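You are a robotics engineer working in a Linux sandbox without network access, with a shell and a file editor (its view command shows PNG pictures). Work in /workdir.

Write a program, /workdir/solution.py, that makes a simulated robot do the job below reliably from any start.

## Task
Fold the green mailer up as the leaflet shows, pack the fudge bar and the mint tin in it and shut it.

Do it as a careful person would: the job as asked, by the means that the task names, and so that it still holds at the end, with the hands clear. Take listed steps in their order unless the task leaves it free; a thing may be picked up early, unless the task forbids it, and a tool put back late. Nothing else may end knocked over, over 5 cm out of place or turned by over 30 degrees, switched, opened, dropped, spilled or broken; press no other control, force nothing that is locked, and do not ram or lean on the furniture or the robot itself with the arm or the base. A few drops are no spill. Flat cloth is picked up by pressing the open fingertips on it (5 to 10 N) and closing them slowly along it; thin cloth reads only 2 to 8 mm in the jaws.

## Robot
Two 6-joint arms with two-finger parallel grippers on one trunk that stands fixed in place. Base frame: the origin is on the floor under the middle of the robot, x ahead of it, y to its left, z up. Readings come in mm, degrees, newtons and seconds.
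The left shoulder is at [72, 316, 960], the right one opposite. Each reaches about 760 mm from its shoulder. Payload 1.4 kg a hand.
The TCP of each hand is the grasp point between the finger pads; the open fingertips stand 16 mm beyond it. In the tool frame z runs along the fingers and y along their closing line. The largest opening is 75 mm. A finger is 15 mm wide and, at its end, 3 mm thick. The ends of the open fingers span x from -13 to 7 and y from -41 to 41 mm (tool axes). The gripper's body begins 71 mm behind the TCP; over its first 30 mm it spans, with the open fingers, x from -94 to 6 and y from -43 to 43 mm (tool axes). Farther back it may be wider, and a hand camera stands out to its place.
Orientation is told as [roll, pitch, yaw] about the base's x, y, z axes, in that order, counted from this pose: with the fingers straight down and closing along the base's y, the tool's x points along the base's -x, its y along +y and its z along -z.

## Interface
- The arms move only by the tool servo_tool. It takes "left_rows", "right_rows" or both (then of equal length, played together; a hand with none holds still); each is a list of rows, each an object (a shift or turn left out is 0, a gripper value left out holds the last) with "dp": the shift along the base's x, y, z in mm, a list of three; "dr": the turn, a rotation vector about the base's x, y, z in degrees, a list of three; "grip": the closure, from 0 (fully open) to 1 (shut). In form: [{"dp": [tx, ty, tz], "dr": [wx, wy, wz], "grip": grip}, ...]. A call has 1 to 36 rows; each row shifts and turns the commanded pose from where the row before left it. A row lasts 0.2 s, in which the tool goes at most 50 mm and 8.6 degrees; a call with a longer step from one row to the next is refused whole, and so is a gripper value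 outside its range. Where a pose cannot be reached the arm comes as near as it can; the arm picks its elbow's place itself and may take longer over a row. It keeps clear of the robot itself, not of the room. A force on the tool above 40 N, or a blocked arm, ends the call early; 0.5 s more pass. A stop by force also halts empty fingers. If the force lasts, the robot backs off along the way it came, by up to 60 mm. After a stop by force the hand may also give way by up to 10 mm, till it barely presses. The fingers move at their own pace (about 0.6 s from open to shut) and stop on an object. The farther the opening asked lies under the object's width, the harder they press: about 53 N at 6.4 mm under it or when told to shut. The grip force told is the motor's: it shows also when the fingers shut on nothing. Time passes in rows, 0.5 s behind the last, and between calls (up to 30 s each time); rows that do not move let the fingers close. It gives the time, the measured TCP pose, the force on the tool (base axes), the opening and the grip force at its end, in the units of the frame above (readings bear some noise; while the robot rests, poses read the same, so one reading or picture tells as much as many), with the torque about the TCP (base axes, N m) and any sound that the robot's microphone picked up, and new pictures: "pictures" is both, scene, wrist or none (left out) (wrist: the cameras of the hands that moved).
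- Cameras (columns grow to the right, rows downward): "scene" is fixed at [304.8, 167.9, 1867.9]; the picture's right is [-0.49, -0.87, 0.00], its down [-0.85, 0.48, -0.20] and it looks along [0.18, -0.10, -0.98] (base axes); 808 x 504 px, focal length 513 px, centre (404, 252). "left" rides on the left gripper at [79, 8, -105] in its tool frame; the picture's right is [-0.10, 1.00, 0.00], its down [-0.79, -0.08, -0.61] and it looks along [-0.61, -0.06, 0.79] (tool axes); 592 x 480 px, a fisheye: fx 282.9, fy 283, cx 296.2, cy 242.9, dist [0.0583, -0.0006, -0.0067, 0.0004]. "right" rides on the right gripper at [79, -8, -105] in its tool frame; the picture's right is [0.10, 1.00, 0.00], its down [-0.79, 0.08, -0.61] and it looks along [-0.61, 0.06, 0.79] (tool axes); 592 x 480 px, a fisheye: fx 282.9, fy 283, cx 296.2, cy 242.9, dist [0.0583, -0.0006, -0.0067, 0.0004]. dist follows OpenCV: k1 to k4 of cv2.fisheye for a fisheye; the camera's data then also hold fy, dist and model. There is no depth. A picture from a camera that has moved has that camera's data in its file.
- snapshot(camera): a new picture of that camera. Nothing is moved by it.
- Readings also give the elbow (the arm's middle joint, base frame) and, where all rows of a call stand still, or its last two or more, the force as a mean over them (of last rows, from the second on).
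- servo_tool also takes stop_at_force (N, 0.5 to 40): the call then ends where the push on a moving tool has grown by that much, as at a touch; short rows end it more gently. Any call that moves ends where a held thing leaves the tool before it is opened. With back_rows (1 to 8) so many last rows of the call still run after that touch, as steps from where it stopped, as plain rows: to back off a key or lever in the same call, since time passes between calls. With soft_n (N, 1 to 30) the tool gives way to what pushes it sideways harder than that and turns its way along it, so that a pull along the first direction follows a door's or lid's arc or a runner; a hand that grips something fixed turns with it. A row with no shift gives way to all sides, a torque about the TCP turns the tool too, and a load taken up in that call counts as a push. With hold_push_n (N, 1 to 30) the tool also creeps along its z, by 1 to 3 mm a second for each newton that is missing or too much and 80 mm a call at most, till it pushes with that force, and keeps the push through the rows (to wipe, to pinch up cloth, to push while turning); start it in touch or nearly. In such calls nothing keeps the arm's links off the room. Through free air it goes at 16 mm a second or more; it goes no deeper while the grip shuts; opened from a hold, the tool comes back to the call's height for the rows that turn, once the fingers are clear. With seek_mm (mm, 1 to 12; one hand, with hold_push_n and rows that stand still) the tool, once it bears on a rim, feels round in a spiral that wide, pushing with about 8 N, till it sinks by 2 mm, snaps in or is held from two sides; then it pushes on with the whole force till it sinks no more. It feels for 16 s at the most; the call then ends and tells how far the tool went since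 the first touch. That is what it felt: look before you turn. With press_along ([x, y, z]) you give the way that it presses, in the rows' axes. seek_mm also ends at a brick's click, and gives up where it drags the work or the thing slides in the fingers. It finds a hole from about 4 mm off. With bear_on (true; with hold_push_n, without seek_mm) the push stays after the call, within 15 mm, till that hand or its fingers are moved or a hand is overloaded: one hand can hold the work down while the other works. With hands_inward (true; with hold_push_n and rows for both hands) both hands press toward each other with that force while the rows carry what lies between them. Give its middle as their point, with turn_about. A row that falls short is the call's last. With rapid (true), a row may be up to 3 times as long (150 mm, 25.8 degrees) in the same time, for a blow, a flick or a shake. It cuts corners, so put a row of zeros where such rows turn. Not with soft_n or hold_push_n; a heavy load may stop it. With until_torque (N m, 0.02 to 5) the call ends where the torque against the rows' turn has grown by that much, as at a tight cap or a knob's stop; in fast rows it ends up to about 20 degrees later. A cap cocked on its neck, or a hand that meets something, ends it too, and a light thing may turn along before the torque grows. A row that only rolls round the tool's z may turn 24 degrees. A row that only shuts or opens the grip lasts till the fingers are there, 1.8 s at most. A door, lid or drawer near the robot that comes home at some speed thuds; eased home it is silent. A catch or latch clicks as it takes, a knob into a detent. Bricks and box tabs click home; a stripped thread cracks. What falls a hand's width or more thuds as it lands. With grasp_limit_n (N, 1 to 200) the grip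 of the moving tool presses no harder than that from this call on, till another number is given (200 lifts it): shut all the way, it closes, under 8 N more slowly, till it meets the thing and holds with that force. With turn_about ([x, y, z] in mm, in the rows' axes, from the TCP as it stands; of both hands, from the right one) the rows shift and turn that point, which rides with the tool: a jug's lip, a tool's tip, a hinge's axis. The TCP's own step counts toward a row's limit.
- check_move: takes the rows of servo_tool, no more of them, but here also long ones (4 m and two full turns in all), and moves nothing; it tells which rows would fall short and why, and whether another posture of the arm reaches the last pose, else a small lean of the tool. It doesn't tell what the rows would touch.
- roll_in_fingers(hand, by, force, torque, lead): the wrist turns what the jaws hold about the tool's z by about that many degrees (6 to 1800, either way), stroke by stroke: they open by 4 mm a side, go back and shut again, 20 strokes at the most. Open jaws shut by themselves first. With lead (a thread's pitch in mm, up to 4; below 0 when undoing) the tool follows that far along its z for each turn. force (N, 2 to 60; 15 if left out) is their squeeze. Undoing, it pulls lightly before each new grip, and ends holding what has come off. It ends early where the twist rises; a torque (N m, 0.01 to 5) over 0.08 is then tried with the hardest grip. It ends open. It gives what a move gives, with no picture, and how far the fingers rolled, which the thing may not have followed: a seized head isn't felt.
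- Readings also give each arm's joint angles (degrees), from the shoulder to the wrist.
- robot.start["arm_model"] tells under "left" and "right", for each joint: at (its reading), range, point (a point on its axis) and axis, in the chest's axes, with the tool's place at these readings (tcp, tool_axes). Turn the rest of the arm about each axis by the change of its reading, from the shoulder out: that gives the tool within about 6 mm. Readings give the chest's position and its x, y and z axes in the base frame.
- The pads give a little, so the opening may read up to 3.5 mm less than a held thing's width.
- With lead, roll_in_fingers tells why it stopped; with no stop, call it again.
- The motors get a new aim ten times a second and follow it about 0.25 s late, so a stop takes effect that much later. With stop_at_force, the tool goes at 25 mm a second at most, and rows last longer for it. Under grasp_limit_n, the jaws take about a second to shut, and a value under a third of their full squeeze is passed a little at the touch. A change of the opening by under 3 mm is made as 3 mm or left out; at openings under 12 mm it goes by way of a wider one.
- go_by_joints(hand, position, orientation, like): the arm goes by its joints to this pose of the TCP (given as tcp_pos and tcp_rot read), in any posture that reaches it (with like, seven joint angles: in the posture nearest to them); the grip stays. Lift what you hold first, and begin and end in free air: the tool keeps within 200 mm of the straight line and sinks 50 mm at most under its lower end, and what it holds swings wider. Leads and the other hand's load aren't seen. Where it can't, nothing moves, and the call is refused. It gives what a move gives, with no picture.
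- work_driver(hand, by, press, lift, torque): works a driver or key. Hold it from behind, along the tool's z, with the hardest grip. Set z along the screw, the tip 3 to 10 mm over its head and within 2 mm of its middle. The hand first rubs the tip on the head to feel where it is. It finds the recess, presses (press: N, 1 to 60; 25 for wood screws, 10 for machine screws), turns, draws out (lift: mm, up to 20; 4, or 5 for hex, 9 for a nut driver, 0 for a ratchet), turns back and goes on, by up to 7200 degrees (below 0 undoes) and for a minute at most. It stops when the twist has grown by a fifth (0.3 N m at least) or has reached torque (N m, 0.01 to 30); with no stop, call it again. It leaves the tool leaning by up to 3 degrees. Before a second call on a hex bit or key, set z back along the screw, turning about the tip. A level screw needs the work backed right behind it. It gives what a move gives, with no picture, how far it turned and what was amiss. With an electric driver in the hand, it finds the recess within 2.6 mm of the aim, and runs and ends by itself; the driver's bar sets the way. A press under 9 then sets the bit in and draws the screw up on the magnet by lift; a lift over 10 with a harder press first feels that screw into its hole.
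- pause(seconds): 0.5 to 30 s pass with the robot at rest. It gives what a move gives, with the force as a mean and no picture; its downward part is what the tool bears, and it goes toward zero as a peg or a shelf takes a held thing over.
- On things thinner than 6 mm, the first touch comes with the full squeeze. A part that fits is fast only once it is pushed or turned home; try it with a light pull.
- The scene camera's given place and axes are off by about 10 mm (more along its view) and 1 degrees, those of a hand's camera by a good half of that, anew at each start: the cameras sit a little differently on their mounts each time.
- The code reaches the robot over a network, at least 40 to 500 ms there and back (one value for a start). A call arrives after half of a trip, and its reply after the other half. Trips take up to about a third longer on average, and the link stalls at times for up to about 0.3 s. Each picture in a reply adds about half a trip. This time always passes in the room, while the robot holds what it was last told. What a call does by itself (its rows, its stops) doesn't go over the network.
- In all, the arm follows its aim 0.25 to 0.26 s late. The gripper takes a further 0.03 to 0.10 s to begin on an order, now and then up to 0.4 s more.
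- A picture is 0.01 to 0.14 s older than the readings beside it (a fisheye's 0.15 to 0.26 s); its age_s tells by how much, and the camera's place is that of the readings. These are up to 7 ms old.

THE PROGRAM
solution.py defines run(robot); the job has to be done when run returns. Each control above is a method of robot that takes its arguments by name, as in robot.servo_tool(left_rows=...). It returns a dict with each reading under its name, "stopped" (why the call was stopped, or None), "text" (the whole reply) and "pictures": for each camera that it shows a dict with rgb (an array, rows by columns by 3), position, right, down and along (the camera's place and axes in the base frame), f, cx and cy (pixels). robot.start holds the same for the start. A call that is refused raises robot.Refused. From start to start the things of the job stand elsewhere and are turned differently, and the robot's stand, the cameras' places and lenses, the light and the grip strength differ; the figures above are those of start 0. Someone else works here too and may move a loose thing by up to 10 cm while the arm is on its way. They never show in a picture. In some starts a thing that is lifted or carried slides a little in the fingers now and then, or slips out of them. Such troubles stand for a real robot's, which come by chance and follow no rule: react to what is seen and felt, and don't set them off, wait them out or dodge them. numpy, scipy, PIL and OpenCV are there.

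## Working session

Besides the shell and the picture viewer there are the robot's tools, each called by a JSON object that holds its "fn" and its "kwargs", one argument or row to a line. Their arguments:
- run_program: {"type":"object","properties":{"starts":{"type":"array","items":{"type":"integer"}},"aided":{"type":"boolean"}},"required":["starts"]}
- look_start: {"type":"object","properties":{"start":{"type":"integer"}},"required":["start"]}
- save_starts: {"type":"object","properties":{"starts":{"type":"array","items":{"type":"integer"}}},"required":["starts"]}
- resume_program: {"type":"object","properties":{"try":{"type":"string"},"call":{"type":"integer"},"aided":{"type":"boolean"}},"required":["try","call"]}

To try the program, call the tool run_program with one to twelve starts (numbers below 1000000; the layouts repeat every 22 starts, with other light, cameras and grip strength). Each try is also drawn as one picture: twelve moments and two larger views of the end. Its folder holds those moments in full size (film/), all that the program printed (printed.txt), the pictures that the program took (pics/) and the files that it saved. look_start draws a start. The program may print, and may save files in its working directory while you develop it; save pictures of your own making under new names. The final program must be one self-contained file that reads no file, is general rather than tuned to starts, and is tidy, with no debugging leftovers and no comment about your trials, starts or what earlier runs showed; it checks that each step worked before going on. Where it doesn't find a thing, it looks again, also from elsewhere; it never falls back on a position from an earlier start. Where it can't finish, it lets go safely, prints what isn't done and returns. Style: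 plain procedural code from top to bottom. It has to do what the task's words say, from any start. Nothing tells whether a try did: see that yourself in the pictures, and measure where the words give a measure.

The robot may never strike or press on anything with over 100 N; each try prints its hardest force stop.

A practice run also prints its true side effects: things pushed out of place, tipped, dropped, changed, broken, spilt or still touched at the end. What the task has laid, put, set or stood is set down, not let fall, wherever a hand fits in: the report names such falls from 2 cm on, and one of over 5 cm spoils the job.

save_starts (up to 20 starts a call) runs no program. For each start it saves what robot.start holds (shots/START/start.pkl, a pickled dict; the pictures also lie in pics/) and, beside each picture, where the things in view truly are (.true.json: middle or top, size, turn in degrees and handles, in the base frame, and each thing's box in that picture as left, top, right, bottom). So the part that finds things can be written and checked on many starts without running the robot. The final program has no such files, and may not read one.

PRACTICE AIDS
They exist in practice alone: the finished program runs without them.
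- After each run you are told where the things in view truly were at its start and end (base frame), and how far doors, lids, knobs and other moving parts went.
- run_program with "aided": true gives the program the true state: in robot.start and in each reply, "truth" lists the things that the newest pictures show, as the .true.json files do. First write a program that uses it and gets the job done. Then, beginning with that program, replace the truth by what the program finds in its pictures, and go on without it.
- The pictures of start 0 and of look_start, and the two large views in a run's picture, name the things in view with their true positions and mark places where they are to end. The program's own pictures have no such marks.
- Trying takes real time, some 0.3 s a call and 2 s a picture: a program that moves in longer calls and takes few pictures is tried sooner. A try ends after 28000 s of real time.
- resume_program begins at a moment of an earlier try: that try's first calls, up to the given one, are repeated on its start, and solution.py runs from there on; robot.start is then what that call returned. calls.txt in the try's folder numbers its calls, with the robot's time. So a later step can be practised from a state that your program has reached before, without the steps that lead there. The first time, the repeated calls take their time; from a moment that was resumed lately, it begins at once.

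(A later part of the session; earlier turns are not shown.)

```bash
cd /workdir && grep -n -E "^== s|box|look" runs/083_start60/log.txt | cut -c1-220 | sed -n 1,140p
```

```text
1:1 calibrate:836 l @-110,329,190 e0,-1,-0 F2,0,0 w0.0/45 box505,-84,6 fudg380,235,-153,0,0 mint563,-403,-148,0,0 
25:41 looks:913 l @-162,437,191 e-0,1,1 F1,-0,1 w0.0/45 
26:42 looks:913 r @-233,-222,190 e1,-1,0 F1,-0,0 w0.0/41 
29:== s00 call 45 t=69
51:69 looks:913 l @-163,436,190 e-1,0,0 F-3,0,-3 w22.0/0 
53:== s01 call 72 t=112
59:76 slide_blank:1163 l @-30,295,-0 e6,3,-4 F3,-1,7 w0.0/31 r @-168,-33,4 e11,-2,0 F5,-1,6 w0.0/42 box412,-54,1/z1,t0 
61:78 looks:913 l @-104,380,189 e1,-1,-1 F4,0,1 w0.0/31 
62:79 looks:913 r @-100,-278,188 e-1,1,-2 F1,-0,-1 w0.0/42 
64:== s03 call 82 t=131
73:88 lift_edge:1068 r @-30,-74,84 e-5,3,2 F0,-6,1 w40.7/3 l @-27,107,-1 e-2,2,-5 F0,4,16 w0.0/32 box412,-47,1/z28,t28 F=6 B=28 
74:89 lift_edge:1069 r @-25,-116,90 e0,-1,-2 F4,1,-1 w39.9/0 l @-27,108,-2 e-2,3,-6 F-0,1,18 w0.0/31 box412,-54,1/z6,t6 F=0 B=5 
78:93 start_front_wall:1205 l @-24,13,-0 e1,1,-4 F1,-0,16 w0.0/31 box412,-54,1/z1,t1 F=14 
79:94 start_front_wall:1206 r @-22,-90,35 e3,0,-1 F2,-3,-4 w0.0/41 l @-25,12,-1 e0,0,-5 F0,2,16 w0.0/31 box412,-54,1/z1,t0 F=48 
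80:95 start_front_wall:1207 r @-28,-137,67 e-3,-0,-3 F-1,1,-1 w0.0/41 l @-25,13,-1 e0,1,-5 F1,1,17 w0.0/32 box412,-54,1 F=22 
81:96 start_front_wall:1208 l @-26,13,51 e-1,1,-3 F1,0,-0 w0.0/31 box412,-53,1/z6,t6 
82:97 looks:913 l @-105,387,190 e1,-0,0 F1,0,1 w0.0/32 
83:98 looks:913 r @-118,-272,189 e1,0,-1 F1,1,0 w0.0/42 
85:== s06 call 101 t=171
89:104 fold_back_wall:1217 r @-28,-38,-1 e-3,-3,-6 F4,-1,18 w0.0/41 box412,-54,1 
106:121 fold_back_wall:1231 r @-28,-42,-1 e-3,-7,-6 F-1,-4,20 w0.0/42 box412,-55,1 
112:127 looks:913 l @-104,389,191 e2,1,1 F1,-1,0 w0.0/31 
113:128 looks:913 r @-116,-272,190 e3,1,-0 F2,-0,0 w0.0/41 
115:== s07 call 131 t=233
123:138 fold_front_wall:1247 r @21,-86,37 e2,3,-3 F4,-5,-5 w0.0/42 l @-31,11,4 e-4,-1,-2 F-2,4,17 w0.0/31 box412,-55,1/z1,t0 F=51 
124:139 fold_front_wall:1247 r @21,-74,43 e3,-1,-7 F8,-7,-6 w0.0/41 l @-30,12,3 e-3,-0,-3 F0,-1,17 w0.0/31 box412,-55,1 F=68 
131:146 looks:913 l @-103,389,191 e1,-0,1 F3,-0,1 w0.0/31 
132:147 looks:913 r @-118,-269,190 e2,1,-0 F1,0,-1 w0.0/42 
134:== s08 call 150 t=273
136:151 turn_box:1266 l @-56,-60,79 e1,1,3 F-2,3,-0 w49.8/0 
137:152 turn_box:1267 l @-39,-59,41 e1,0,3 F-3,6,0 w49.8/0 
138:153 grip_card:1015 l @-40,-58,38 e0,1,0 F-0,0,-0 w2.7/27 box412,-54,1/z1,t0 F=86 
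139:154 turn_box:1269 l @-65,97,41 e3,-2,3 F0,-0,-1 w2.7/27 box405,7,-90/z3,t2 F=83 
140:155 turn_box:1270 l @-67,99,39 e1,0,2 F-1,-0,1 w50.5/0 box405,7,-90 F=81 
141:156 turn_box:1271 l @-70,118,78 e1,0,-1 F0,-2,-2 w50.5/0 
142:157 looks:913 l @-329,-101,189 e1,1,-1 F0,4,0 w18.2/0 
144:== s09 call 160 t=296
148:163 grip_card:1015 r @5,-57,31 e-0,1,2 F-0,0,0 w2.7/25 box406,7,-90/z1,t0 F=86 
149:164 grip_front_wall:1311 r @7,-56,27 e2,0,-3 F3,-6,14 w2.7/25 box405,7,-90 F=89 
150:165 fold_ear:1331 l @-170,98,46 e-2,-0,1 F0,-3,0 w0.0/0 box405,7,-90/z1,t0 
151:166 fold_ear:1332 l @-124,99,24 e-2,3,4 F-0,3,0 w0.0/0 box405,7,-90 
155:170 fold_ear:1331 l @-164,-99,71 e1,1,1 F-0,2,0 w0.0/0 box405,7,-90/z1,t0 
156:171 fold_ear:1332 l @-128,-92,28 e-0,0,2 F-1,0,2 w0.0/0 box405,7,-90 
157:172 fold_ear:1333 l @-79,-23,26 e-3,-2,-1 F-3,1,-0 w0.0/0 r @5,-58,27 e0,-1,-2 F2,-2,12 w2.7/25 box405,7,-90/z1,t0 lfe=123 
159:174 fold_ear:1335 l @-116,-28,27 e0,0,-0 F2,4,-3 w0.0/0 r @5,-58,27 e-0,-1,-2 F2,-1,13 w2.7/24 box405,7,-90 lfe=93 
161:176 release_front_wall:1316 r @3,-56,31 e-2,0,2 F3,-2,-0 w2.7/25 box406,8,-90/z1,t0 
162:177 release_front_wall:1317 r @5,-57,29 e-0,-1,-1 F0,-1,-0 w36.5/0 box406,8,-90 F=81 
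164:179 looks:913 r @333,-107,188 e-2,-1,-2 F-0,0,-1 w0.0/29 
166:== s10 call 182 t=345
170:185 grip_card:1015 l @-5,-58,30 e-0,1,1 F0,-0,0 w2.7/24 box408,8,-90/z1,t0 F=84 
171:186 grip_front_wall:1308 l @-6,-58,31 e-1,1,-1 F1,1,-0 w2.7/25 box407,8,-90/z1,t0 
172:187 grip_front_wall:1310 l @-8,-56,31 e-3,3,-1 F-0,2,-0 w2.7/25 box405,6,-90/z1,t0 
173:188 grip_front_wall:1311 l @-9,-55,28 e-4,2,-1 F-2,-2,14 w2.7/24 box405,5,-90/z1,t0 F=88 
175:190 fold_ear:1332 r @123,98,24 e1,2,4 F-0,-2,-0 w0.0/29 box405,5,-90 
176:191 fold_ear:1333 r @77,32,30 e1,2,-2 F2,2,-2 w0.0/29 l @-8,-55,28 e-3,1,-1 F-3,-1,12 w2.7/25 box405,5,-90/z1,t0 B=82 rbe=112 
177:192 fold_ear:1334 r @61,48,28 e2,5,1 F1,-1,1 w0.0/29 l @-7,-56,28 e-2,0,-2 F-3,-0,11 w2.7/25 box405,5,-90 B=66 rbe=150 
178:193 fold_ear:1335 r @116,39,32 e-0,2,2 F0,-2,2 w0.0/29 l @-8,-55,28 e-3,1,-2 F-4,-2,12 w2.7/24 box405,5,-90/z1,t0 rbe=86 
180:195 fold_ear:1332 r @130,-92,27 e2,-0,1 F-0,-1,3 w0.0/29 box405,5,-90 
181:196 fold_ear:1333 r @77,-23,26 e1,-2,-2 F4,-2,-0 w0.0/29 l @-8,-55,28 e-3,2,-1 F-2,-2,12 w2.7/24 box405,5,-90/z1,t0 rfe=115 
185:200 release_front_wall:1316 l @-3,-57,32 e2,-0,3 F2,2,-1 w2.7/24 box402,1,-90/z1,t0 
186:201 release_front_wall:1317 l @-4,-56,31 e1,1,2 F1,-0,0 w35.3/0 box402,1,-90 F=81 
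188:203 looks:913 l @-329,-102,190 e1,0,0 F0,-0,-2 w0.0/0 
190:== s11 call 206 t=396
194:209 grip_card:1015 l @-4,-57,32 e1,1,2 F-0,-2,-0 w2.7/25 box403,1,-90/z1,t0 F=86 B=68 
198:213 stand_back_wall:1348 r @111,48,131 e1,5,1 F1,1,-1 w0.0/29 box403,1,-90/z3,t3 L=3 F=91 B=92 rw=6 
199:214 stand_back_wall:1349 r @172,74,130 e-0,0,1 F-2,-4,1 w0.0/29 box403,1,-90/z1,t0 L=2 F=88 B=89 rw=1 
201:216 roll_side_wall:1369 l @-6,-54,52 e-1,2,-1 F1,1,-1 w2.7/25 box404,-1,-90/z13,t8 lo=2 F=81 B=86 
203:218 roll_side_wall:1371 l @-8,-58,28 e-3,-2,-2 F-3,-2,14 w2.7/25 box403,3,-90/z1,t0 F=89 ro=5 rt=2 ri=2 
204:219 roll_side_wall:1372 r @92,10,114 e-2,-0,-1 F2,3,0 w0.0/29 l @-7,-58,28 e-2,-1,-1 F-3,-1,12 w2.7/25 box403,4,-90 ro=87 rbe=89 rt=7 ri=6 
206:221 roll_side_wall:1374 r @82,7,19 e-3,-5,-5 F-0,-1,1 w46.0/0 l @-7,-57,28 e-2,-1,-1 F-2,-2,12 w2.7/25 box403,3,-90 rfe=89 ro=89 rt=89 ri=67 
208:223 pinch_wall:1389 r @88,9,19 e-2,-3,-1 F-2,0,1 w8.7/35 box404,4,-89/z1,t0 rt=71 ri=109 
210:225 slide_down_wall:1401 r @88,10,20 e-2,-2,-0 F-1,0,1 w9.1/12 box404,3,-89 
211:226 slide_down_wall:1403 r @86,20,16 e-4,-4,8 F2,-7,12 w9.1/10 box410,5,-88 F=88 rt=72 ri=108 
214:229 press_home:1381 r @85,18,10 e-5,-6,2 F1,-7,28 w9.1/11 box410,6,-88 rt=83 ri=97 
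215:230 press_home:1384 r @86,20,14 e-4,-4,4 F2,-6,11 w9.1/11 box411,6,-88 
216:231 seat_tabs:1420 r @86,20,13 e-4,-4,3 F1,-4,13 w16.3/0 box411,5,-88 
218:233 press_home:1381 r @84,18,9 e-6,-6,1 F1,-6,24 w16.3/0 box411,6,-88 
221:236 seat_tabs:1429 r @89,-14,94 e-1,1,-1 F0,1,1 w35.7/0 box411,5,-88/z1,t0 
223:238 release_front_wall:1316 l @-5,-52,32 e0,5,2 F1,3,-1 w2.7/25 box408,2,-89/z1,t0 
224:239 release_front_wall:1317 l @-4,-54,31 e1,3,2 F-0,0,-0 w35.3/0 box408,2,-89 
226:241 looks:913 l @-329,-104,190 e2,0,-0 F0,-2,-2 w0.0/0 
228:== s12 call 244 t=465
232:247 grip_card:1015 r @5,-55,31 e0,2,1 F0,0,0 w2.7/25 box414,2,-89/z1,t0 lo=0 
234:249 grip_front_wall:1310 r @6,-53,32 e1,4,-1 F-1,5,-2 w2.7/25 box406,0,-90/z1,t0 
237:252 roll_side_wall:1369 r @7,-59,48 e2,-2,-5 F-1,2,-1 w2.7/25 box398,2,-90/z17,t3 
239:254 roll_side_wall:1371 r @8,-60,28 e3,-3,-2 F4,-1,15 w2.7/25 box400,-1,-90 lt=3 li=3 lo=5 F=90 
240:255 roll_side_wall:1372 l @-92,9,116 e2,-1,1 F-0,5,-3 w0.0/0 r @8,-60,28 e3,-3,-2 F3,-3,12 w2.7/24 box400,-2,-91/z1,t0 lt=7 li=6 lo=87 lbe=89 
241:256 roll_side_wall:1373 l @-77,6,74 e3,-6,-6 F-1,-1,1 w66.1/0 r @8,-59,28 e3,-3,-2 F5,-5,13 w2.7/24 box400,-2,-91 lt=86 li=12 lo=80 
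242:257 roll_side_wall:1374 l @-77,10,22 e8,-2,-2 F1,-0,0 w46.0/1 r @8,-60,27 e3,-3,-3 F3,-1,12 w2.7/24 box400,-1,-91 lfe=89 lt=74 li=78 lo=88 
244:259 pinch_wall:1389 l @-86,11,21 e4,-1,1 F0,-1,-0 w8.7/36 box401,-1,-91/z1,t0 lt=73 li=107 lo=90 
248:263 slide_down_wall:1401 l @-86,12,21 e4,-0,1 F0,-0,0 w8.7/32 box401,-1,-90/z1,t0 
251:266 slide_down_wall:1400 l @-87,12,22 e3,0,2 F0,-1,-1 w13.7/0 box401,0,-90/z1,t0 
259:274 slide_down_wall:1400 l @-87,13,22 e3,1,2 F1,-0,-1 w13.7/0 box401,0,-90 
262:277 slide_down_wall:1401 l @-87,13,22 e3,1,2 F1,1,0 w8.7/30 box401,0,-90/z1,t0 
263:278 slide_down_wall:1400 l @-87,13,22 e3,1,2 F2,-1,-0 w13.7/0 box401,0,-90 
264:279 slide_down_wall:1401 l @-87,13,22 e3,1,2 F0,0,-0 w9.1/13 box401,0,-90/z1,t0 
265:280 slide_down_wall:1403 l @-85,21,19 e5,-3,11 F-3,-9,14 w9.1/12 box406,-2,-92 
276:291 press_home:1384 l @-84,23,10 e6,-1,6 F-2,-3,8 w16.3/0 box406,-1,-92/z1,t0 
279:294 release_front_wall:1316 r @6,-54,30 e1,3,1 F1,-2,1 w2.7/25 box405,1,-91/z1,t0 
280:295 release_front_wall:1317 r @5,-55,31 e-0,2,1 F1,-1,-0 w36.5/0 box405,1,-91 
282:297 looks:913 r @330,-103,187 e-0,-1,-3 F0,1,-0 w0.0/44 
284:== s13 call 300 t=560
293:308 carry:1503 l @-33,4,8 e-2,-2,-2 F-0,0,1 w55.1/0 box403,4,-92 fudg409,39,178,3,0 
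295:310 looks:913 l @-330,-113,191 e-0,1,1 F0,1,0 w21.3/0 
297:== s14 call 313 t=585
303:318 carry:1500 r @38,5,87 e7,-2,-2 F5,-3,-0 w47.5/7 box406,81,-91 fudg411,112,179,3,0 mint407,-37,179,65,1 
304:319 carry:1501 r @9,37,69 e-23,30,46 F3,-3,10 w49.0/13 box434,111,-89 fudg437,143,-178,3,0 mint440,-7,-179,56,19 
305:320 carry:1502 r @-0,45,64 e-32,38,54 F4,-3,16 w50.2/13 box442,120,-88 fudg445,151,-178,3,0 mint450,2,-178,54,25 
306:321 carry:1503 r @22,22,22 e-10,15,12 F-1,1,3 w55.1/0 box443,127,-89 fudg446,158,-178,3,0 mint449,-11,-180,0,0 
308:323 looks:913 r @336,-99,189 e0,0,-1 F-1,-2,-1 w13.3/0 
312:329 carry:1495 r @140,-6,13 e-0,3,6 F4,-3,4 w70.3/0 box445,137,-89 rt=87 fudg448,167,-178,3,0 
313:330 carry:1496 r @141,-8,11 e0,1,4 F2,-1,0 w47.9/8 box445,137,-90 mint442,-16,-176,0,0 
316:333 carry:1502 r @31,8,12 e-0,1,2 F2,-1,2 w47.9/9 box444,133,-89 fudg447,164,-178,3,0 mint455,96,-178,3,0 
317:334 carry:1503 r @30,8,13 e-1,1,3 F1,-0,2 w54.7/0 box443,130,-88 fudg446,162,-177,3,0 mint454,94,-177,3,0 
318:335 carry:1504 r @34,8,104 e3,1,-5 F-9,7,0 w54.7/0 box442,128,-88 fudg445,160,-177,3,0 mint454,92,-177,3,0 
319:336 looks:913 r @450,-167,190 e-0,1,0 F-0,2,1 w3.4/0 
321:== s15 call 339 t=641
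325:342 grip_card:1015 l @-11,48,201 e-1,-1,-0 F0,-1,-0 w2.3/25 box444,128,-88 T=4 fudg446,160,-177,3,0 mint455,92,-177,3,0 
326:343 fold_wing:1612 l @-11,48,199 e-1,-1,-2 F-1,-3,4 w2.3/25 box444,128,-88/z1,t0 
327:344 fold_wing:1613 r @169,110,134 e2,0,2 F1,-3,-1 w62.3/0 box444,128,-88 
328:345 fold_wing:1614 r @127,106,133 e1,-1,2 F2,-3,-1 w62.3/0 box444,128,-88/z1,t0 
329:346 fold_wing:1615 r @119,75,126 e-7,-4,-3 F0,9,0 w62.3/0 l @-12,48,199 e-2,-0,-2 F-1,-5,4 w2.3/25 box444,128,-88 rw=20 fudg446,161,-177,3,0 
330:347 fold_wing:1615 r @116,63,124 e-8,-1,-3 F0,4,-0 w62.3/0 l @-10,46,199 e0,-3,-2 F-1,-7,4 w2.7/25 box443,128,-89 rw=29 fudg446,161,-178,3,0 mint453,92,-178,3,0 
334:351 fold_wing:1615 r @63,47,128 e-1,-1,7 F3,-2,1 w62.7/0 l @-9,45,199 e1,-3,-2 F-3,-0,7 w2.7/25 box443,128,-89/z1,t0 L=-0 rw=123 
336:353 fold_wing:1616 r @48,50,122 e4,-1,-2 F-1,7,-1 w46.7/0 l @-11,48,199 e-1,-1,-2 F-1,0,5 w2.3/25 box443,128,-88/z1,t0 fudg446,160,-177,3,0 mint454,92,-178,3,0 
337:354 fold_wing:1617 r @46,48,121 e2,-3,-3 F1,-1,1 w6.8/35 box446,128,-88/z1,t0 L=2 rw=172 fudg448,160,-177,3,0 mint456,92,-178,3,0 
339:356 fold_wing:1619 r @150,34,120 e1,2,-3 F-1,1,-2 w61.9/0 box446,128,-88 rw=99 
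340:357 fold_wing:1621 r @449,-172,189 e-1,1,-1 F-0,-3,-2 w21.7/0 box446,128,-88/z1,t0 
341:358 release_tuck:1595 l @-11,47,201 e-1,-1,0 F-1,0,-1 w2.3/25 box446,128,-88 
344:361 looks:913 l @-209,-143,191 e1,0,1 F-0,1,0 w0.0/45 
346:== s16 call 364 t=689
350:367 grip_card:1015 r @11,52,201 e1,2,0 F-2,2,0 w2.3/25 box446,128,-88/z1,t0 fudg448,161,-177,3,0 
351:368 fold_wing:1612 r @11,54,199 e1,4,-3 F5,-5,6 w2.3/25 box446,128,-88 
353:369 let_go:487 r @11,54,201 e-1,0,3 F-1,2,1 w2.3/25 box446,128,-88/z1,t0 
354:370 let_go:492 r @12,54,198 e1,-1,-1 F2,-1,-1 w40.3/0 box446,128,-88 
361:380 fold_wing:1612 r @11,52,199 e1,3,-2 F0,2,7 w2.3/30 box446,128,-88/z1,t0 
364:382 let_go:492 r @11,53,201 e-0,0,1 F-0,1,1 w40.3/0 box446,128,-88 L=1 
370:391 grip_card:1015 r @11,49,197 e1,0,-4 F-0,1,1 w2.3/25 box446,128,-88/z1,t1 fudg448,160,-177,4,1 mint455,92,-178,4,1 
371:392 fold_wing:1612 r @13,52,195 e3,3,-6 F-4,6,9 w2.3/25 box446,128,-88 fudg448,161,-177,3,0 mint456,92,-178,3,0 
```

```bash
cd /workdir && sed -n 278,322p runs/083_start60/log.txt | cut -c1-260; cat runs/083_start60/printed.txt | tail -20 | cut -c1-200
```

```text
293 fold_side_wall:1452 l @-329,-102,188 e1,0,-2 F-1,3,0 w5.7/0 
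294 release_front_wall:1316 r @6,-54,30 e1,3,1 F1,-2,1 w2.7/25 box405,1,-91/z1,t0 
295 release_front_wall:1317 r @5,-55,31 e-0,2,1 F1,-1,-0 w36.5/0 box405,1,-91 
296 release_front_wall:1318 r @7,-58,91 e2,-2,-4 F-0,2,-2 w36.5/0 
297 looks:913 r @330,-103,187 e-0,-1,-3 F0,1,-0 w0.0/44 
300 LOCATE n=3 cpu1 400,-0,-91 err 2.5,0.7,0.2 F=90/89 B=90/89 L=2/1 lo=88/90  share 0.93 
== s13 call 300 t=560
-- 13 packing the fudge bar
301 carry:1489 l @-394,-56,59 e-0,3,3 F1,1,0 w70.3/0 
302 PREGRASP fudge bar 346,398,0 was 342,394,-0 true 342,391,180
303 carry:1495 l @-399,-54,9 e-1,2,2 F1,-0,1 w70.3/0 
304 carry:1496 l @-399,-55,8 e-1,0,1 F-1,-1,1 w47.1/8 
305 carry:1500 l @-33,6,88 e-2,-1,-1 F-4,-2,-1 w47.1/7 fudg410,37,179,76,1 
306 carry:1501 l @-33,6,25 e-1,-1,1 F-0,-0,-0 w47.1/7 fudg410,37,179,14,1 
307 carry:1502 l @-33,5,12 e-2,-2,2 F0,-0,3 w47.1/7 fudg409,37,179,3,0 
308 carry:1503 l @-33,4,8 e-2,-2,-2 F-0,0,1 w55.1/0 box403,4,-92 fudg409,39,178,3,0 
309 carry:1504 l @-33,6,106 e-1,-1,-3 F-1,0,-3 w55.1/0 fudg408,40,178,3,0 
310 looks:913 l @-330,-113,191 e-0,1,1 F0,1,0 w21.3/0 
313 LOCATE n=3 cpu2 399,2,-92 err 2.9,0.6,0.2 L=2/1 fudg 402,39,-2 err 1.3,1.2,-0.1 mint 556,-408,32 err -1.2,-3.1,0.1 share 0.94 
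== s14 call 313 t=585
-- 14 packing the mint tin
314 carry:1489 r @404,170,58 e0,-1,1 F-1,-3,-1 w69.9/0 
315 PREGRASP mint tin 554,-414,32 was 556,-408,32 true 557,-405,-148
316 carry:1495 r @412,171,11 e1,2,4 F-0,0,1 w69.9/0 
317 carry:1496 r @411,169,8 e1,-0,1 F-0,-1,-0 w47.9/12 mint563,-405,-148,0,0 
318 carry:1500 r @38,5,87 e7,-2,-2 F5,-3,-0 w47.5/7 box406,81,-91 fudg411,112,179,3,0 mint407,-37,179,65,1 
319 carry:1501 r @9,37,69 e-23,30,46 F3,-3,10 w49.0/13 box434,111,-89 fudg437,143,-178,3,0 mint440,-7,-179,56,19 
320 carry:1502 r @-0,45,64 e-32,38,54 F4,-3,16 w50.2/13 box442,120,-88 fudg445,151,-178,3,0 mint450,2,-178,54,25 
321 carry:1503 r @22,22,22 e-10,15,12 F-1,1,3 w55.1/0 box443,127,-89 fudg446,158,-178,3,0 mint449,-11,-180,0,0 
322 carry:1504 r @35,6,106 e4,-1,-3 F3,-1,-0 w55.1/0 mint442,-15,-176,0,0 
323 looks:913 r @336,-99,189 e0,0,-1 F-1,-2,-1 w13.3/0 
326 LOCATE n=3 cpu3 443,126,-88 err 7.3,0.8,0.7 L=3/0 fudg 440,158,2 err 1.7,1.7,-0.2 mint 441,-17,6 err 5.6,-0.4,1.3 share 0.30,0.87 
327 carry:1489 r @144,-6,59 e1,-2,2 F2,-1,0 w70.3/0 
328 PREGRASP mint tin 435,-15,4 was 441,-17,6 true 435,-17,-176
329 carry:1495 r @140,-6,13 e-0,3,6 F4,-3,4 w70.3/0 box445,137,-89 rt=87 fudg448,167,-178,3,0 
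330 carry:1496 r @141,-8,11 e0,1,4 F2,-1,0 w47.9/8 box445,137,-90 mint442,-16,-176,0,0 
331 carry:1500 r @33,5,90 e2,-1,1 F8,-5,-1 w47.9/9 mint452,92,-178,79,1 
332 carry:1501 r @31,6,24 e-0,-1,0 F-2,2,1 w47.9/8 mint454,94,-178,15,1 
333 carry:1502 r @31,8,12 e-0,1,2 F2,-1,2 w47.9/9 box444,133,-89 fudg447,164,-178,3,0 mint455,96,-178,3,0 
334 carry:1503 r @30,8,13 e-1,1,3 F1,-0,2 w54.7/0 box443,130,-88 fudg446,162,-177,3,0 mint454,94,-177,3,0 
335 carry:1504 r @34,8,104 e3,1,-5 F-9,7,0 w54.7/0 box442,128,-88 fudg445,160,-177,3,0 mint454,92,-177,3,0 
336 looks:913 r @450,-167,190 e-0,1,0 F-0,2,1 w3.4/0 
339 LOCATE n=3 cpu2 442,127,-87 err 7.6,0.9,0.4 L=3/0 fudg 439,160,3 err 1.5,2.1,-0.1 mint 448,91,1 err 1.6,0.7,-2.5 share 0.86 
== s15 call 339 t=641
-- 15 folding the right wing
While putting the fudge bar aside: a move was cut short: stopped in row 8 (left hand): the held thing left the tool; the commanded pose is now the measured one.
While folding the left wing: the left hand finds no way to its place.
While folding the left wing: the left hand finds no way to its place.
While folding the left wing: the left hand finds no way to its place.
Stopped: folding the left wing didn't work. Not done: folding the left wing, folding the tuck, shutting the lid
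```

```bash
cd /workdir && cat dev/parts/10_head.py dev/parts/20_mailer.py dev/parts/30_arms.py dev/parts/40_motion.py
```

```text
"""Fold the green mailer, pack the fudge bar and the mint tin in it, and shut it.

Lengths are in mm, angles in degrees.  The work frame is the robot's base frame with z = 0 on the table.
The mailer's frame lies in the middle of its floor: u to the right, v toward the lid, z up.
A hand's pose is (position of the point between its fingertips, tool axes).
"""
import re
from contextlib import suppress
from types import SimpleNamespace

import cv2
import numpy as np
from scipy.ndimage import map_coordinates
from scipy.optimize import least_squares
from scipy.sparse.csgraph import dijkstra

TABLE_HEIGHT = 740.0
HANDS = ("left", "right")
SIDE = {"left": -1, "right": 1}
OTHER = {"left": "right", "right": "left"}
JOINTS = [0, 1, 3, 4, 5, 6]
TIP = 16.0
OPEN = 75.0
STIFFNESS = np.array([80.0, 80.0, 80.0, 40.0, 15.0, 15.0])

rig = SimpleNamespace()
box = SimpleNamespace()


class Failed(Exception):
    """A step did not work."""


# ---------------------------------------------------------------- geometry

def vec(*values):
    return np.array(values, float)


def sin(angle):
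    return np.sin(np.radians(angle))


def cos(angle):
    return np.cos(np.radians(angle))


def unit(v):
    return np.asarray(v, float) / np.linalg.norm(v)


def wrap(angle):
    return (angle + 180) % 360 - 180


def rotation(rotvec):
    return cv2.Rodrigues(np.radians(np.asarray(rotvec, float)))[0]


def rotvec(matrix):
    return np.degrees(cv2.Rodrigues(matrix)[0].ravel())


def yawed(angle):
    return rotation([0, 0, angle])


def squared_up(matrix):
    u, _, v = np.linalg.svd(matrix)
    return u @ v


def tool_axes(heading, lean=0.0, back=0.0):
    """Fingers down, with the hand's bulge toward `heading`.  The wrist then leans away from the bulge by `back`,
    and to the right of it by `lean`."""
    return yawed(heading) @ rotation([lean, 0, 0]) @ rotation([0, -back, 0]) @ np.diag([-1.0, 1.0, -1.0])


def along_outline(corners, step):
    """Points along a closed polygon, and the direction of its edge at each."""
    points, directions = [], []
    for a, b in zip(corners, np.roll(corners, -1, axis=0)):
        count = int(np.ceil(np.linalg.norm(b - a) / step))
        points += [a + (b - a) * (i + 0.5) / count for i in range(count)]
        directions += [unit(b - a)] * count
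    return np.array(points), np.array(directions)


# ---------------------------------------------------------------- the mailer's pattern

CARD = 3.0
FLOOR_U, FLOOR_V = 93.2, 56.5
EAR_U, WING_U = 90.0, 81.5
LID_V, TUCK_V = 119.5, 229.4
FRONT_EDGE, TUCK_EDGE, SIDE_EDGE = 119.7, 287.3, 225.0
WALL = 63.0


def make_panels():
    """name: parent, a point of its crease, the crease's axis, and its outline in the flat blank."""
    def panel(parent, pivot, axis, outline):
        outline = np.c_[np.array(outline, float), np.full(len(outline), CARD / 2)]
        rim, direction = along_outline(outline, 7.0)
        grid = np.mgrid[-228:229:12, -114:290:12].reshape(2, -1).T.astype(float)
        flat = outline[:, :2].astype(np.float32)
        face = [(*p, CARD / 2) for p in grid if cv2.pointPolygonTest(flat, tuple(p), True) > 2]
        return SimpleNamespace(parent=parent, pivot=vec(*pivot, CARD / 2), axis=vec(*axis, 0), outline=outline,
                               rim=rim, direction=direction, face=np.array(face).reshape(-1, 3))

    def both_halves(half):
        return half + [(-u, v) for u, v in reversed(half)]

    panels = {
        "floor": panel(None, (0, FLOOR_V), (-1, 0), both_halves([(94.5, -57.8), (94.5, 57.8)])),
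        "front": panel("floor", (0, -FLOOR_V), (-1, 0), both_halves([(91.3, -FRONT_EDGE), (91.3, -FLOOR_V)])),
        "back": panel("floor", (0, FLOOR_V), (1, 0), both_halves([(91.3, FLOOR_V), (91.3, 120.7)])),
        "lid": panel("back", (0, LID_V), (1, 0), both_halves([(83.5, LID_V), (83.5, 230.8)])),
        "tuck": panel("lid", (0, TUCK_V), (1, 0), both_halves(
            [(78.5, TUCK_V), (78.5, 266), (76.9, 274), (72.3, 281), (65.5, 285.6), (57.5, TUCK_EDGE)])),
    }
    ear = [(EAR_U, 60.5), (139, 60.5), (143.6, 65), (143.6, 103.5), (120, 116.4), (EAR_U, 116.4)]
    wing = [(WING_U, 123), (93, 125), (100, 128.5), (108, 134.5), (117.5, 144.5), (137, 169.6), (137, 204.6),
            (WING_U, 222.4)]
    for side in HANDS:
        s = SIDE[side]
        for name, parent, crease, outline in (
                ("front ear", "front", EAR_U, [(u, -v) for u, v in ear]),
                ("back ear", "back", EAR_U, ear),
                ("wing", "lid", WING_U, wing),
                ("outer", "floor", FLOOR_U, [(FLOOR_U, -57.8), (157.8, -57.8), (157.8, 57.8), (FLOOR_U, 57.8)]),
                ("top", side + " outer", 156.3, [(156.3, -55), (164.5, -55), (164.5, 55), (156.3, 55)]),
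                ("inner", side + " top", 163.2, [(163.2, -52.6), (SIDE_EDGE, -52.6), (SIDE_EDGE, 52.6), (163.2, 52.6)])):
            panels[f"{side} {name}"] = panel(parent, (s * crease, 0), (0, -s), [(s * u, v) for u, v in outline])
    return panels


PANELS = make_panels()


def panel_frames(place, folds):
    """For each panel, the (R, t) that takes its points in the flat blank to the work frame."""
    frames = {}
    for name, panel in PANELS.items():
        axes, origin = frames[panel.parent] if panel.parent else (yawed(place[2]), vec(place[0], place[1], 0))
        turn = rotation(panel.axis * folds[name])
        frames[name] = axes @ turn, origin + axes @ (panel.pivot - turn @ panel.pivot)
    return frames


def mailer_points(place, folds, part="face"):
    frames = panel_frames(place, folds)
    return np.vstack([getattr(PANELS[name], part) @ axes.T + origin for name, (axes, origin) in frames.items()])


def on_box(u, v, z):
    return vec(box.place[0], box.place[1], 0) + yawed(box.place[2]) @ vec(u, v, z)


# ---------------------------------------------------------------- the arms

def load_arm(hand):
    """The arm's model, with balls round its links (centre, link, radius, radius against the trunk, finger side)."""
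    start = rig.robot.start
    model = start["arm_model"][hand]
    chest = vec(*start["chest position"]) - vec(0, 0, TABLE_HEIGHT)
    arm = SimpleNamespace(zero=np.array(model["at"])[JOINTS], limits=np.array(model["range"])[JOINTS],
                          points=np.array(model["point"])[JOINTS] + chest,
                          axes=np.array([unit(model["axis"][j]) for j in JOINTS]),
                          tool=squared_up(np.array(model["tool_axes"]).T),
                          offsets=np.zeros(6), shift=np.zeros(3), tip_shift=np.zeros(3))
    tcp = chest + model["tcp"]
    arm.tip = tcp + TIP * arm.tool[:, 2]
    arm.aim = arm.zero.copy()
    arm.opening = start[hand + "_width"]
    arm.force = np.zeros(3)
    arm.posture = arm.zero.copy()

    camera_y = -8 * SIDE[hand]
    in_tool = [((x, s * y, z), radius, radius + 6, s) for s in (-1, 1) for x, y, z, radius in (
        (0, 2, 8, 9), (-5, 3, -4, 11), (-3, 4, -16, 11), (-22, 4, -16, 11), (-2, 7, -32, 14), (-22, 7, -32, 14),
        (-42, 7, -32, 14), (-3, 10, -50, 16), (-25, 10, -50, 16), (-50, 10, -50, 16), (-85, 10, -50, 16))]
    in_tool += [((x, y, -75), 18, 30, 0) for x in (-85, -58, -30, -3) for y in (-35, 0, 35)]
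    in_tool += [((-44, 0, z), 32, 42, 0) for z in (-100, -120, -140)] + [((-44, 0, -167), 36, 45, 0)]
    in_tool += [((-88, y, -100), 16, 25, 0) for y in (-15, 15)] + [((87, camera_y, -116), 20, 28, 0)]
    in_tool += [((x, camera_y * (x + 10) / 80, -118), 13, 18, 0) for x in range(-10, 71, 16)]
    balls = [(tcp + arm.tool @ centre, 5, *rest) for centre, *rest in in_tool]
    wrist = tcp + arm.tool @ vec(-44, 0, -167)
    _, shoulder, elbow, joint4, joint5, _ = arm.points
    forearm = unit(joint4 - elbow)
    above = np.cross(arm.axes[3], forearm)
    balls += [(wrist + (joint5 - wrist) * s, 3, 42, 48, 0) for s in (0.9, 1.6)]
    balls += [(joint4 + arm.axes[3] * s, 2, 48, 56, 0) for s in (-10, 10)]
    balls += [(p, 2, 42, 45, 0) for p in np.linspace(elbow + 58 * above * np.sign(above[2]) + 45 * forearm, joint4, 8)]
    balls += [(p, 1, 42, 0, 0) for p in np.linspace(shoulder, elbow, 8)]
    arm.centres, arm.links, arm.radii, arm.trunk_radii, arm.fingers = (np.array(column) for column in zip(*balls))
    return arm


def link_frames(arm, joints):
    axes, origin, frames = np.eye(3), np.zeros(3), []
    for axis, point, angle in zip(arm.axes, arm.points, joints - arm.zero):
        turn = rotation(axis * angle)
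        axes, origin = axes @ turn, origin + axes @ (point - turn @ point)
        frames.append((axes, origin))
    return frames


def model_pose(arm, joints):
    """Where the robot believes its hand to be at these joint readings."""
    axes, origin = link_frames(arm, joints)[-1]
    return axes @ arm.tip + origin, axes @ arm.tool


def true_pose(arm, joints):
    position, axes = model_pose(arm, joints + arm.offsets)
    return position + arm.shift + axes @ arm.tip_shift, axes


def tip_jacobian(arm, joints):
    frames = link_frames(arm, joints)
    tip = frames[-1][0] @ arm.tip + frames[-1][1]
    axes = np.array([f[0] @ axis for f, axis in zip(frames, arm.axes)])
    points = np.array([f[0] @ point + f[1] for f, point in zip(frames, arm.points)])
    return tip, frames[-1][0] @ arm.tool, np.r_[np.cross(axes, tip - points).T, 150 * axes.T]


def solve_joints(arm, pose, seed):
    """The joint readings near `seed` at which the hand truly stands at `pose`, or None."""
    joints, target = seed + arm.offsets, pose[0] - arm.shift - pose[1] @ arm.tip_shift
    for _ in range(25):
        tip, axes, jacobian = tip_jacobian(arm, joints)
        error = np.r_[target - tip, 150 * np.radians(rotvec(pose[1] @ axes.T))]
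        if np.abs(error).max() < 0.05:
            joints = joints - arm.offsets
            return joints if joint_margin(arm, joints) > 1 else None
        step = np.degrees(np.linalg.solve(jacobian.T @ jacobian + 20 * np.eye(6), jacobian.T @ error))
        joints = joints + step * min(1, 20 / np.abs(step).max())
    return None


def leaning_in(arm, joints, force):
    """The command at which the soft joints push with `force` on something that stops them at `joints`."""
    return joints + np.degrees(tip_jacobian(arm, joints)[2][:3].T @ force / 1000 / STIFFNESS)


def joint_margin(arm, joints):
    return np.minimum(joints - arm.limits[:, 0], arm.limits[:, 1] - joints).min()


def posture(hand, pose):
    """The elbow-up joint readings for a pose, or None."""
    arm = rig.arms[hand]
    reach = pose[0] - arm.points[0]
    azimuth = np.degrees(np.arctan2(reach[1], reach[0]))
    roll = wrap(azimuth - np.degrees(np.arctan2(-pose[1][1, 0], -pose[1][0, 0])))
    return solve_joints(arm, pose, vec(SIDE[hand] * azimuth, 35, 90, 40, 80, SIDE[hand] * np.clip(roll, -100, 100)))


def arm_balls(hand, joints, opening):
    arm = rig.arms[hand]
    frames = link_frames(arm, joints)
    centres = arm.centres + np.outer(arm.fingers * opening / 2, arm.tool[:, 1])
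    axes, origins = np.array([f[0] for f in frames]), np.array([f[1] for f in frames])
    return np.einsum("nij,nj->ni", axes[arm.links], centres) + origins[arm.links]


def least_distance(a, radii_a, b, radii_b):
    squares = (a * a).sum(1)[:, None] + (b * b).sum(1) - 2 * a @ b.T
    return (np.sqrt(np.maximum(squares, 0)) - radii_a[:, None] - radii_b).min(initial=1000)


def self_clearance(hand, joints, opening, other_joints=None):
    """How far the arm keeps from the trunk's plate, from the other arm and from the wall on the left."""
    arm, other = rig.arms[hand], rig.arms[OTHER[hand]]
    balls = arm_balls(hand, joints, opening)
    outside = np.maximum(0, np.maximum(vec(-200, -500, 65) - balls, balls - vec(152, 500, 108)))
    others = arm_balls(OTHER[hand], other.aim if other_joints is None else other_joints, other.opening)
    return min((np.linalg.norm(outside, axis=1) - arm.trunk_radii).min(),
               least_distance(balls, arm.radii, others, other.radii), rig.wall - (balls[:, 1] + arm.radii).max())


def room_clearance(hand, joints, opening, obstacles):
    """How far the arm keeps from the table and from the given points."""
    arm = rig.arms[hand]
    balls = arm_balls(hand, joints + arm.offsets, opening) + arm.shift
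    return min((balls[:, 2] - arm.radii).min(), least_distance(balls, arm.radii, obstacles, 0))


# ---------------------------------------------------------------- moving

def joints_now(hand):
    return np.array(rig.reply[hand + "_joint angles"])[JOINTS]


def pose_now(hand):
    return true_pose(rig.arms[hand], joints_now(hand))


def aimed_pose(hand):
    return true_pose(rig.arms[hand], rig.arms[hand].posture)


def width_now(hand):
    return rig.reply[hand + "_width"]


def stop(position, axes, opening=None, force=(0, 0, 0)):
    """A waypoint: the hand's pose, its opening, and the force that it puts on what it touches there."""
    return position, axes, opening, np.array(force, float)


def send(tracks, **options):
    """Make one call, with a row for each entry of the hands' tracks."""
    rows, before = {}, {hand: dict(vars(rig.arms[hand])) for hand in tracks}
    for hand, track in tracks.items():
        arm = rig.arms[hand]
        rows[hand + "_rows"] = []
        for arm.posture, opening, arm.force in track:
            aim = leaning_in(arm, arm.posture, arm.force)
            (p0, r0), (p1, r1) = model_pose(arm, arm.aim), model_pose(arm, aim)
            row = {"dp": (p1 - p0 - TIP * (r1[:, 2] - r0[:, 2])).tolist(), "dr": rotvec(r1 @ r0.T).tolist()}
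            if opening != arm.opening:
                row["grip"] = float(1 - opening / OPEN)
            rows[hand + "_rows"].append(row)
            arm.aim, arm.opening = aim, opening
    try:
        rig.reply = rig.robot.servo_tool(**rows, **options)
    except rig.robot.Refused as refusal:
        for hand in tracks:
            vars(rig.arms[hand]).update(before[hand])
        raise Failed(f"a move was refused: {refusal}") from None
    rig.clicks += "click" in rig.reply["text"]


def cut_short(hand, track):
    """Note that a hand has stopped at the track's first entry, and give the track with a lead back into it."""
    arm = rig.arms[hand]
    joints, arm.opening, force = track[0]
    arm.aim = arm.posture = joints_now(hand)
    arm.force = np.zeros(3)
    return [(arm.aim + share * (joints - arm.aim), arm.opening, share * force) for share in np.arange(1, 6) / 6] + track


def play(tracks, resumptions=3, **options):
    """Take the hands along their tracks, lists of (posture, opening, force).  Where the robot stops because card
    has slid out from between open fingers, the hands go on."""
    count = max(len(track) for track in tracks.values())
    tracks = {hand: track + track[-1:] * (count - len(track)) for hand, track in tracks.items()}
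    for first in range(0, count, 36):
        send({hand: track[first:first + 36] for hand, track in tracks.items()}, **options)
        stopped = rig.reply["stopped"]
        if stopped:
            row = re.search(r"row (\d+)", stopped)
            done = min(count, first + (int(row[1]) if row else 36))
            remains = {hand: cut_short(hand, tracks[hand][done - 1:] if hand in tracks else [(arm.posture, arm.opening, arm.force)])
                       for hand, arm in rig.arms.items()}
            loss = re.search(r"(left|right) hand.*held thing left", stopped)
            if loss and rig.arms[loss[1]].opening > 0 and resumptions:
                return play(remains, resumptions - 1)
            raise Failed(f"a move was cut short: {stopped}")
        if "out of reach" in rig.reply["text"]:
            for hand, track in tracks.items():
                cut_short(hand, track[first:first + 36][-1:])
            raise Failed("a move was out of reach")


def straight_track(hand, stops, speed=80, turn=32, start=None):
    """The track through the stops in straight lines; None if it is out of reach."""
    arm = rig.arms[hand]
    joints, opening, force = start or (arm.posture, arm.opening, arm.force)
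    (position, axes), track = true_pose(arm, joints), []
    for target, target_axes, target_opening, target_force in stops:
        target_opening = opening if target_opening is None else target_opening
        shift, swing = target - position, rotvec(target_axes @ axes.T)
        steps = int(np.ceil(max(np.linalg.norm(shift) / (0.2 * speed), np.linalg.norm(swing) / (0.2 * turn),
                                np.linalg.norm(target_force - force) / (0.05 * speed), 0.5)))
        for share in np.arange(1, steps + 1) / steps:
            joints = solve_joints(arm, (position + share * shift, rotation(share * swing) @ axes), joints)
            if joints is None:
                return None
            track.append((joints, round(opening + share * (target_opening - opening), 1),
                          force + share * (target_force - force)))
        position, axes, opening, force = target, target_axes, target_opening, target_force
    return track


def move(hand, stops, speed=80, turn=32, hold=0.0, **options):
    """Take one hand through the stops, and let it stay at the last for `hold` seconds."""
    track = straight_track(hand, stops, speed, turn)
    if track is None:
        raise Failed(f"the {hand} hand can't reach its path")
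    play({hand: track + track[-1:] * round(hold / 0.2)}, **options)


def set_opening(hand, opening, hold=0.6, **options):
    """Move the fingers.  A hand that pushes creeps on meanwhile, as rows that stand still would take its push away."""
    arm = rig.arms[hand]
    play({hand: [(arm.posture, opening, arm.force * (1.02 + 0.02 * row)) for row in range(round(hold / 0.2))]}, **options)


def joint_track(hand, postures, opening):
    """The track that goes by the joints from each of the postures to the next."""
    arm, track = rig.arms[hand], []
    for a, b in zip(postures, postures[1:]):
        poses = [model_pose(arm, joints) for joints in np.linspace(a, b, 9)]
        rows = max(max(np.linalg.norm(p1 - p0) / 42, np.linalg.norm(rotvec(r1 @ r0.T)) / 8)
                   for (p0, r0), (p1, r1) in zip(poses, poses[1:]))
        track += list(np.linspace(a, b, int(8 * rows) + 2)[1:])
    return [(joints, arm.opening if i < len(track) // 3 else opening, np.zeros(3)) for i, joints in enumerate(track)]


def obstacle_points():
    points = [mailer_points(box.place, box.folds), mailer_points(box.place, box.folds, "rim"), rig.fixtures]
    points += [item_points(name, place) for name, place in rig.items.items()]
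    points = np.vstack(points)
    return points[points[:, 2] > 5]


def route(hand, goal, opening, slack=0):
    """A track to the posture `goal` that keeps clear of everything, or None.  `slack` lets it pass that much closer."""
    arm, obstacles = rig.arms[hand], obstacle_points()
    widths = {opening, arm.opening}

    def clearance(joints):
        return min(min(room_clearance(hand, joints, w, obstacles), self_clearance(hand, joints, w) + 8) for w in widths)

    def is_clear(a, b):
        ends = [(nodes[i], room) for i, room in enumerate(room_at_ends) if i in (a, b)]
        return all(clearance(joints) + slack >= min([14] + [room - 1 + 0.3 * np.abs(joints - end).max() for end, room in ends])
                   for joints in np.linspace(nodes[a], nodes[b], int(np.abs(nodes[a] - nodes[b]).max() / 2.5) + 4)[1:-1])

    nodes, aside = [arm.posture, goal], vec(0, -SIDE[hand], 0)
    room_at_ends = [clearance(joints) for joints in nodes]
    for end in nodes[:2]:
        position, axes = true_pose(arm, end)
        places = [position - d * axes[:, 2] for d in (40, 100)] + [position + vec(0, 0, d) for d in (50, 120)]
        places += [vec(*position[:2], z) + d * aside + vec(x, 0, 0)
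                   for z in (position[2] + 40, 200, 275) for d in (0, 110, 220) for x in (0, -80)]
        nodes += [solve_joints(arm, (place, axes), end) for place in places]
        nodes += [posture(hand, (place, tool_axes(0, 0, back))) for place in places[4:] for back in (0, 30) if place[2] > 190]
    nodes = np.array(nodes[:2] + [joints for joints in nodes[2:] if joints is not None and clearance(joints) > 14])
    costs, checked = np.linalg.norm((nodes[:, None] - nodes) * vec(1, 1, 1, 0.7, 0.7, 0.4), axis=2) + 4, set()
    for _ in range(400):
        before = dijkstra(costs, indices=0, return_predecessors=True)[1]
        if before[1] < 0:
            break
        way = [1]
        while way[0] != 0:
            way.insert(0, before[way[0]])
        for a, b in zip(way, way[1:]):
            if (a, b) not in checked and not is_clear(a, b):
                costs[a, b] = costs[b, a] = 0
                break
            checked.add((a, b))
        else:
            return joint_track(hand, list(nodes[way]), opening)
    return None


def travel(hand, place, hold=0.2, **options):
    """Go through free air to a stop."""
    goal, opening = posture(hand, place), rig.arms[hand].opening if place[2] is None else place[2]
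    track = None if goal is None else route(hand, goal, opening) or route(hand, goal, opening, 8)
    if track is None:
        raise Failed(f"the {hand} hand finds no way to its place")
    play({hand: track + track[-1:] * round(hold / 0.2)}, **options)


def rest_pose(hand):
    return stop(vec(290, -330 * SIDE[hand], 190), tool_axes(0), 0)


def is_resting(hand):
    return np.linalg.norm(aimed_pose(hand)[0] - rest_pose(hand)[0]) < 0.2


def rest(hand):
    if not is_resting(hand):
        travel(hand, rest_pose(hand))


def let_go(hand):
    """Stop pushing and open the fingers round what they hold, setting an item down first."""
    arm, width = rig.arms[hand], width_now(hand)
    position, axes = pose_now(hand)
    if arm.force.any():
        move(hand, [stop(position, axes)], hold=0.2)
    if arm.opening == 0 and width > 40 and axes[2, 2] < -0.6:
        with suppress(Failed):
            move(hand, [stop(vec(*position[:2], 9), axes)], 25, stop_at_force=10)
    if arm.opening < 40 and width > 1.5:
        set_opening(hand, float(np.clip(width + 8, 40, OPEN)))


def draw_back(hand):
    position, axes = pose_now(hand)
    for back, up in ((70, 50), (35, 70), (0, 90), (70, 0), (35, 0)):
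        stops = [stop(position - b * axes[:, 2] + vec(0, 0, z), axes) for b, z in ((0, 0), (back, 0), (back, up))]
        if straight_track(hand, stops):
            return move(hand, stops, hold=0.2)


def take_bearings(hand):
    """In free air, tell the robot outright where the hand is to stand, as a stop may have changed its command."""
    arm = rig.arms[hand]
    joints = joints_now(hand)
    rig.reply = rig.robot.go_by_joints(hand=hand, position=list(rig.reply[hand + "_tcp_pos"]),
                                       orientation=list(rig.reply[hand + "_tcp_rot"]))
    arm.aim = arm.posture = joints
    arm.force = np.zeros(3)


def withdraw():
    """Take both hands off their work, the one that holds the mailer last, and back to their rests."""
    busy = [hand for hand in HANDS if not is_resting(hand)]
    busy.sort(key=lambda hand: (1.2 < width_now(hand) < 5, -pose_now(hand)[0][2]))
    actions = [(action, hand) for hand in busy for action in (let_go, draw_back)]
    for action, hand in actions + [(action, hand) for action in (take_bearings, rest, rest) for hand in busy]:
        with suppress(Failed, rig.robot.Refused):
            action(hand)
```

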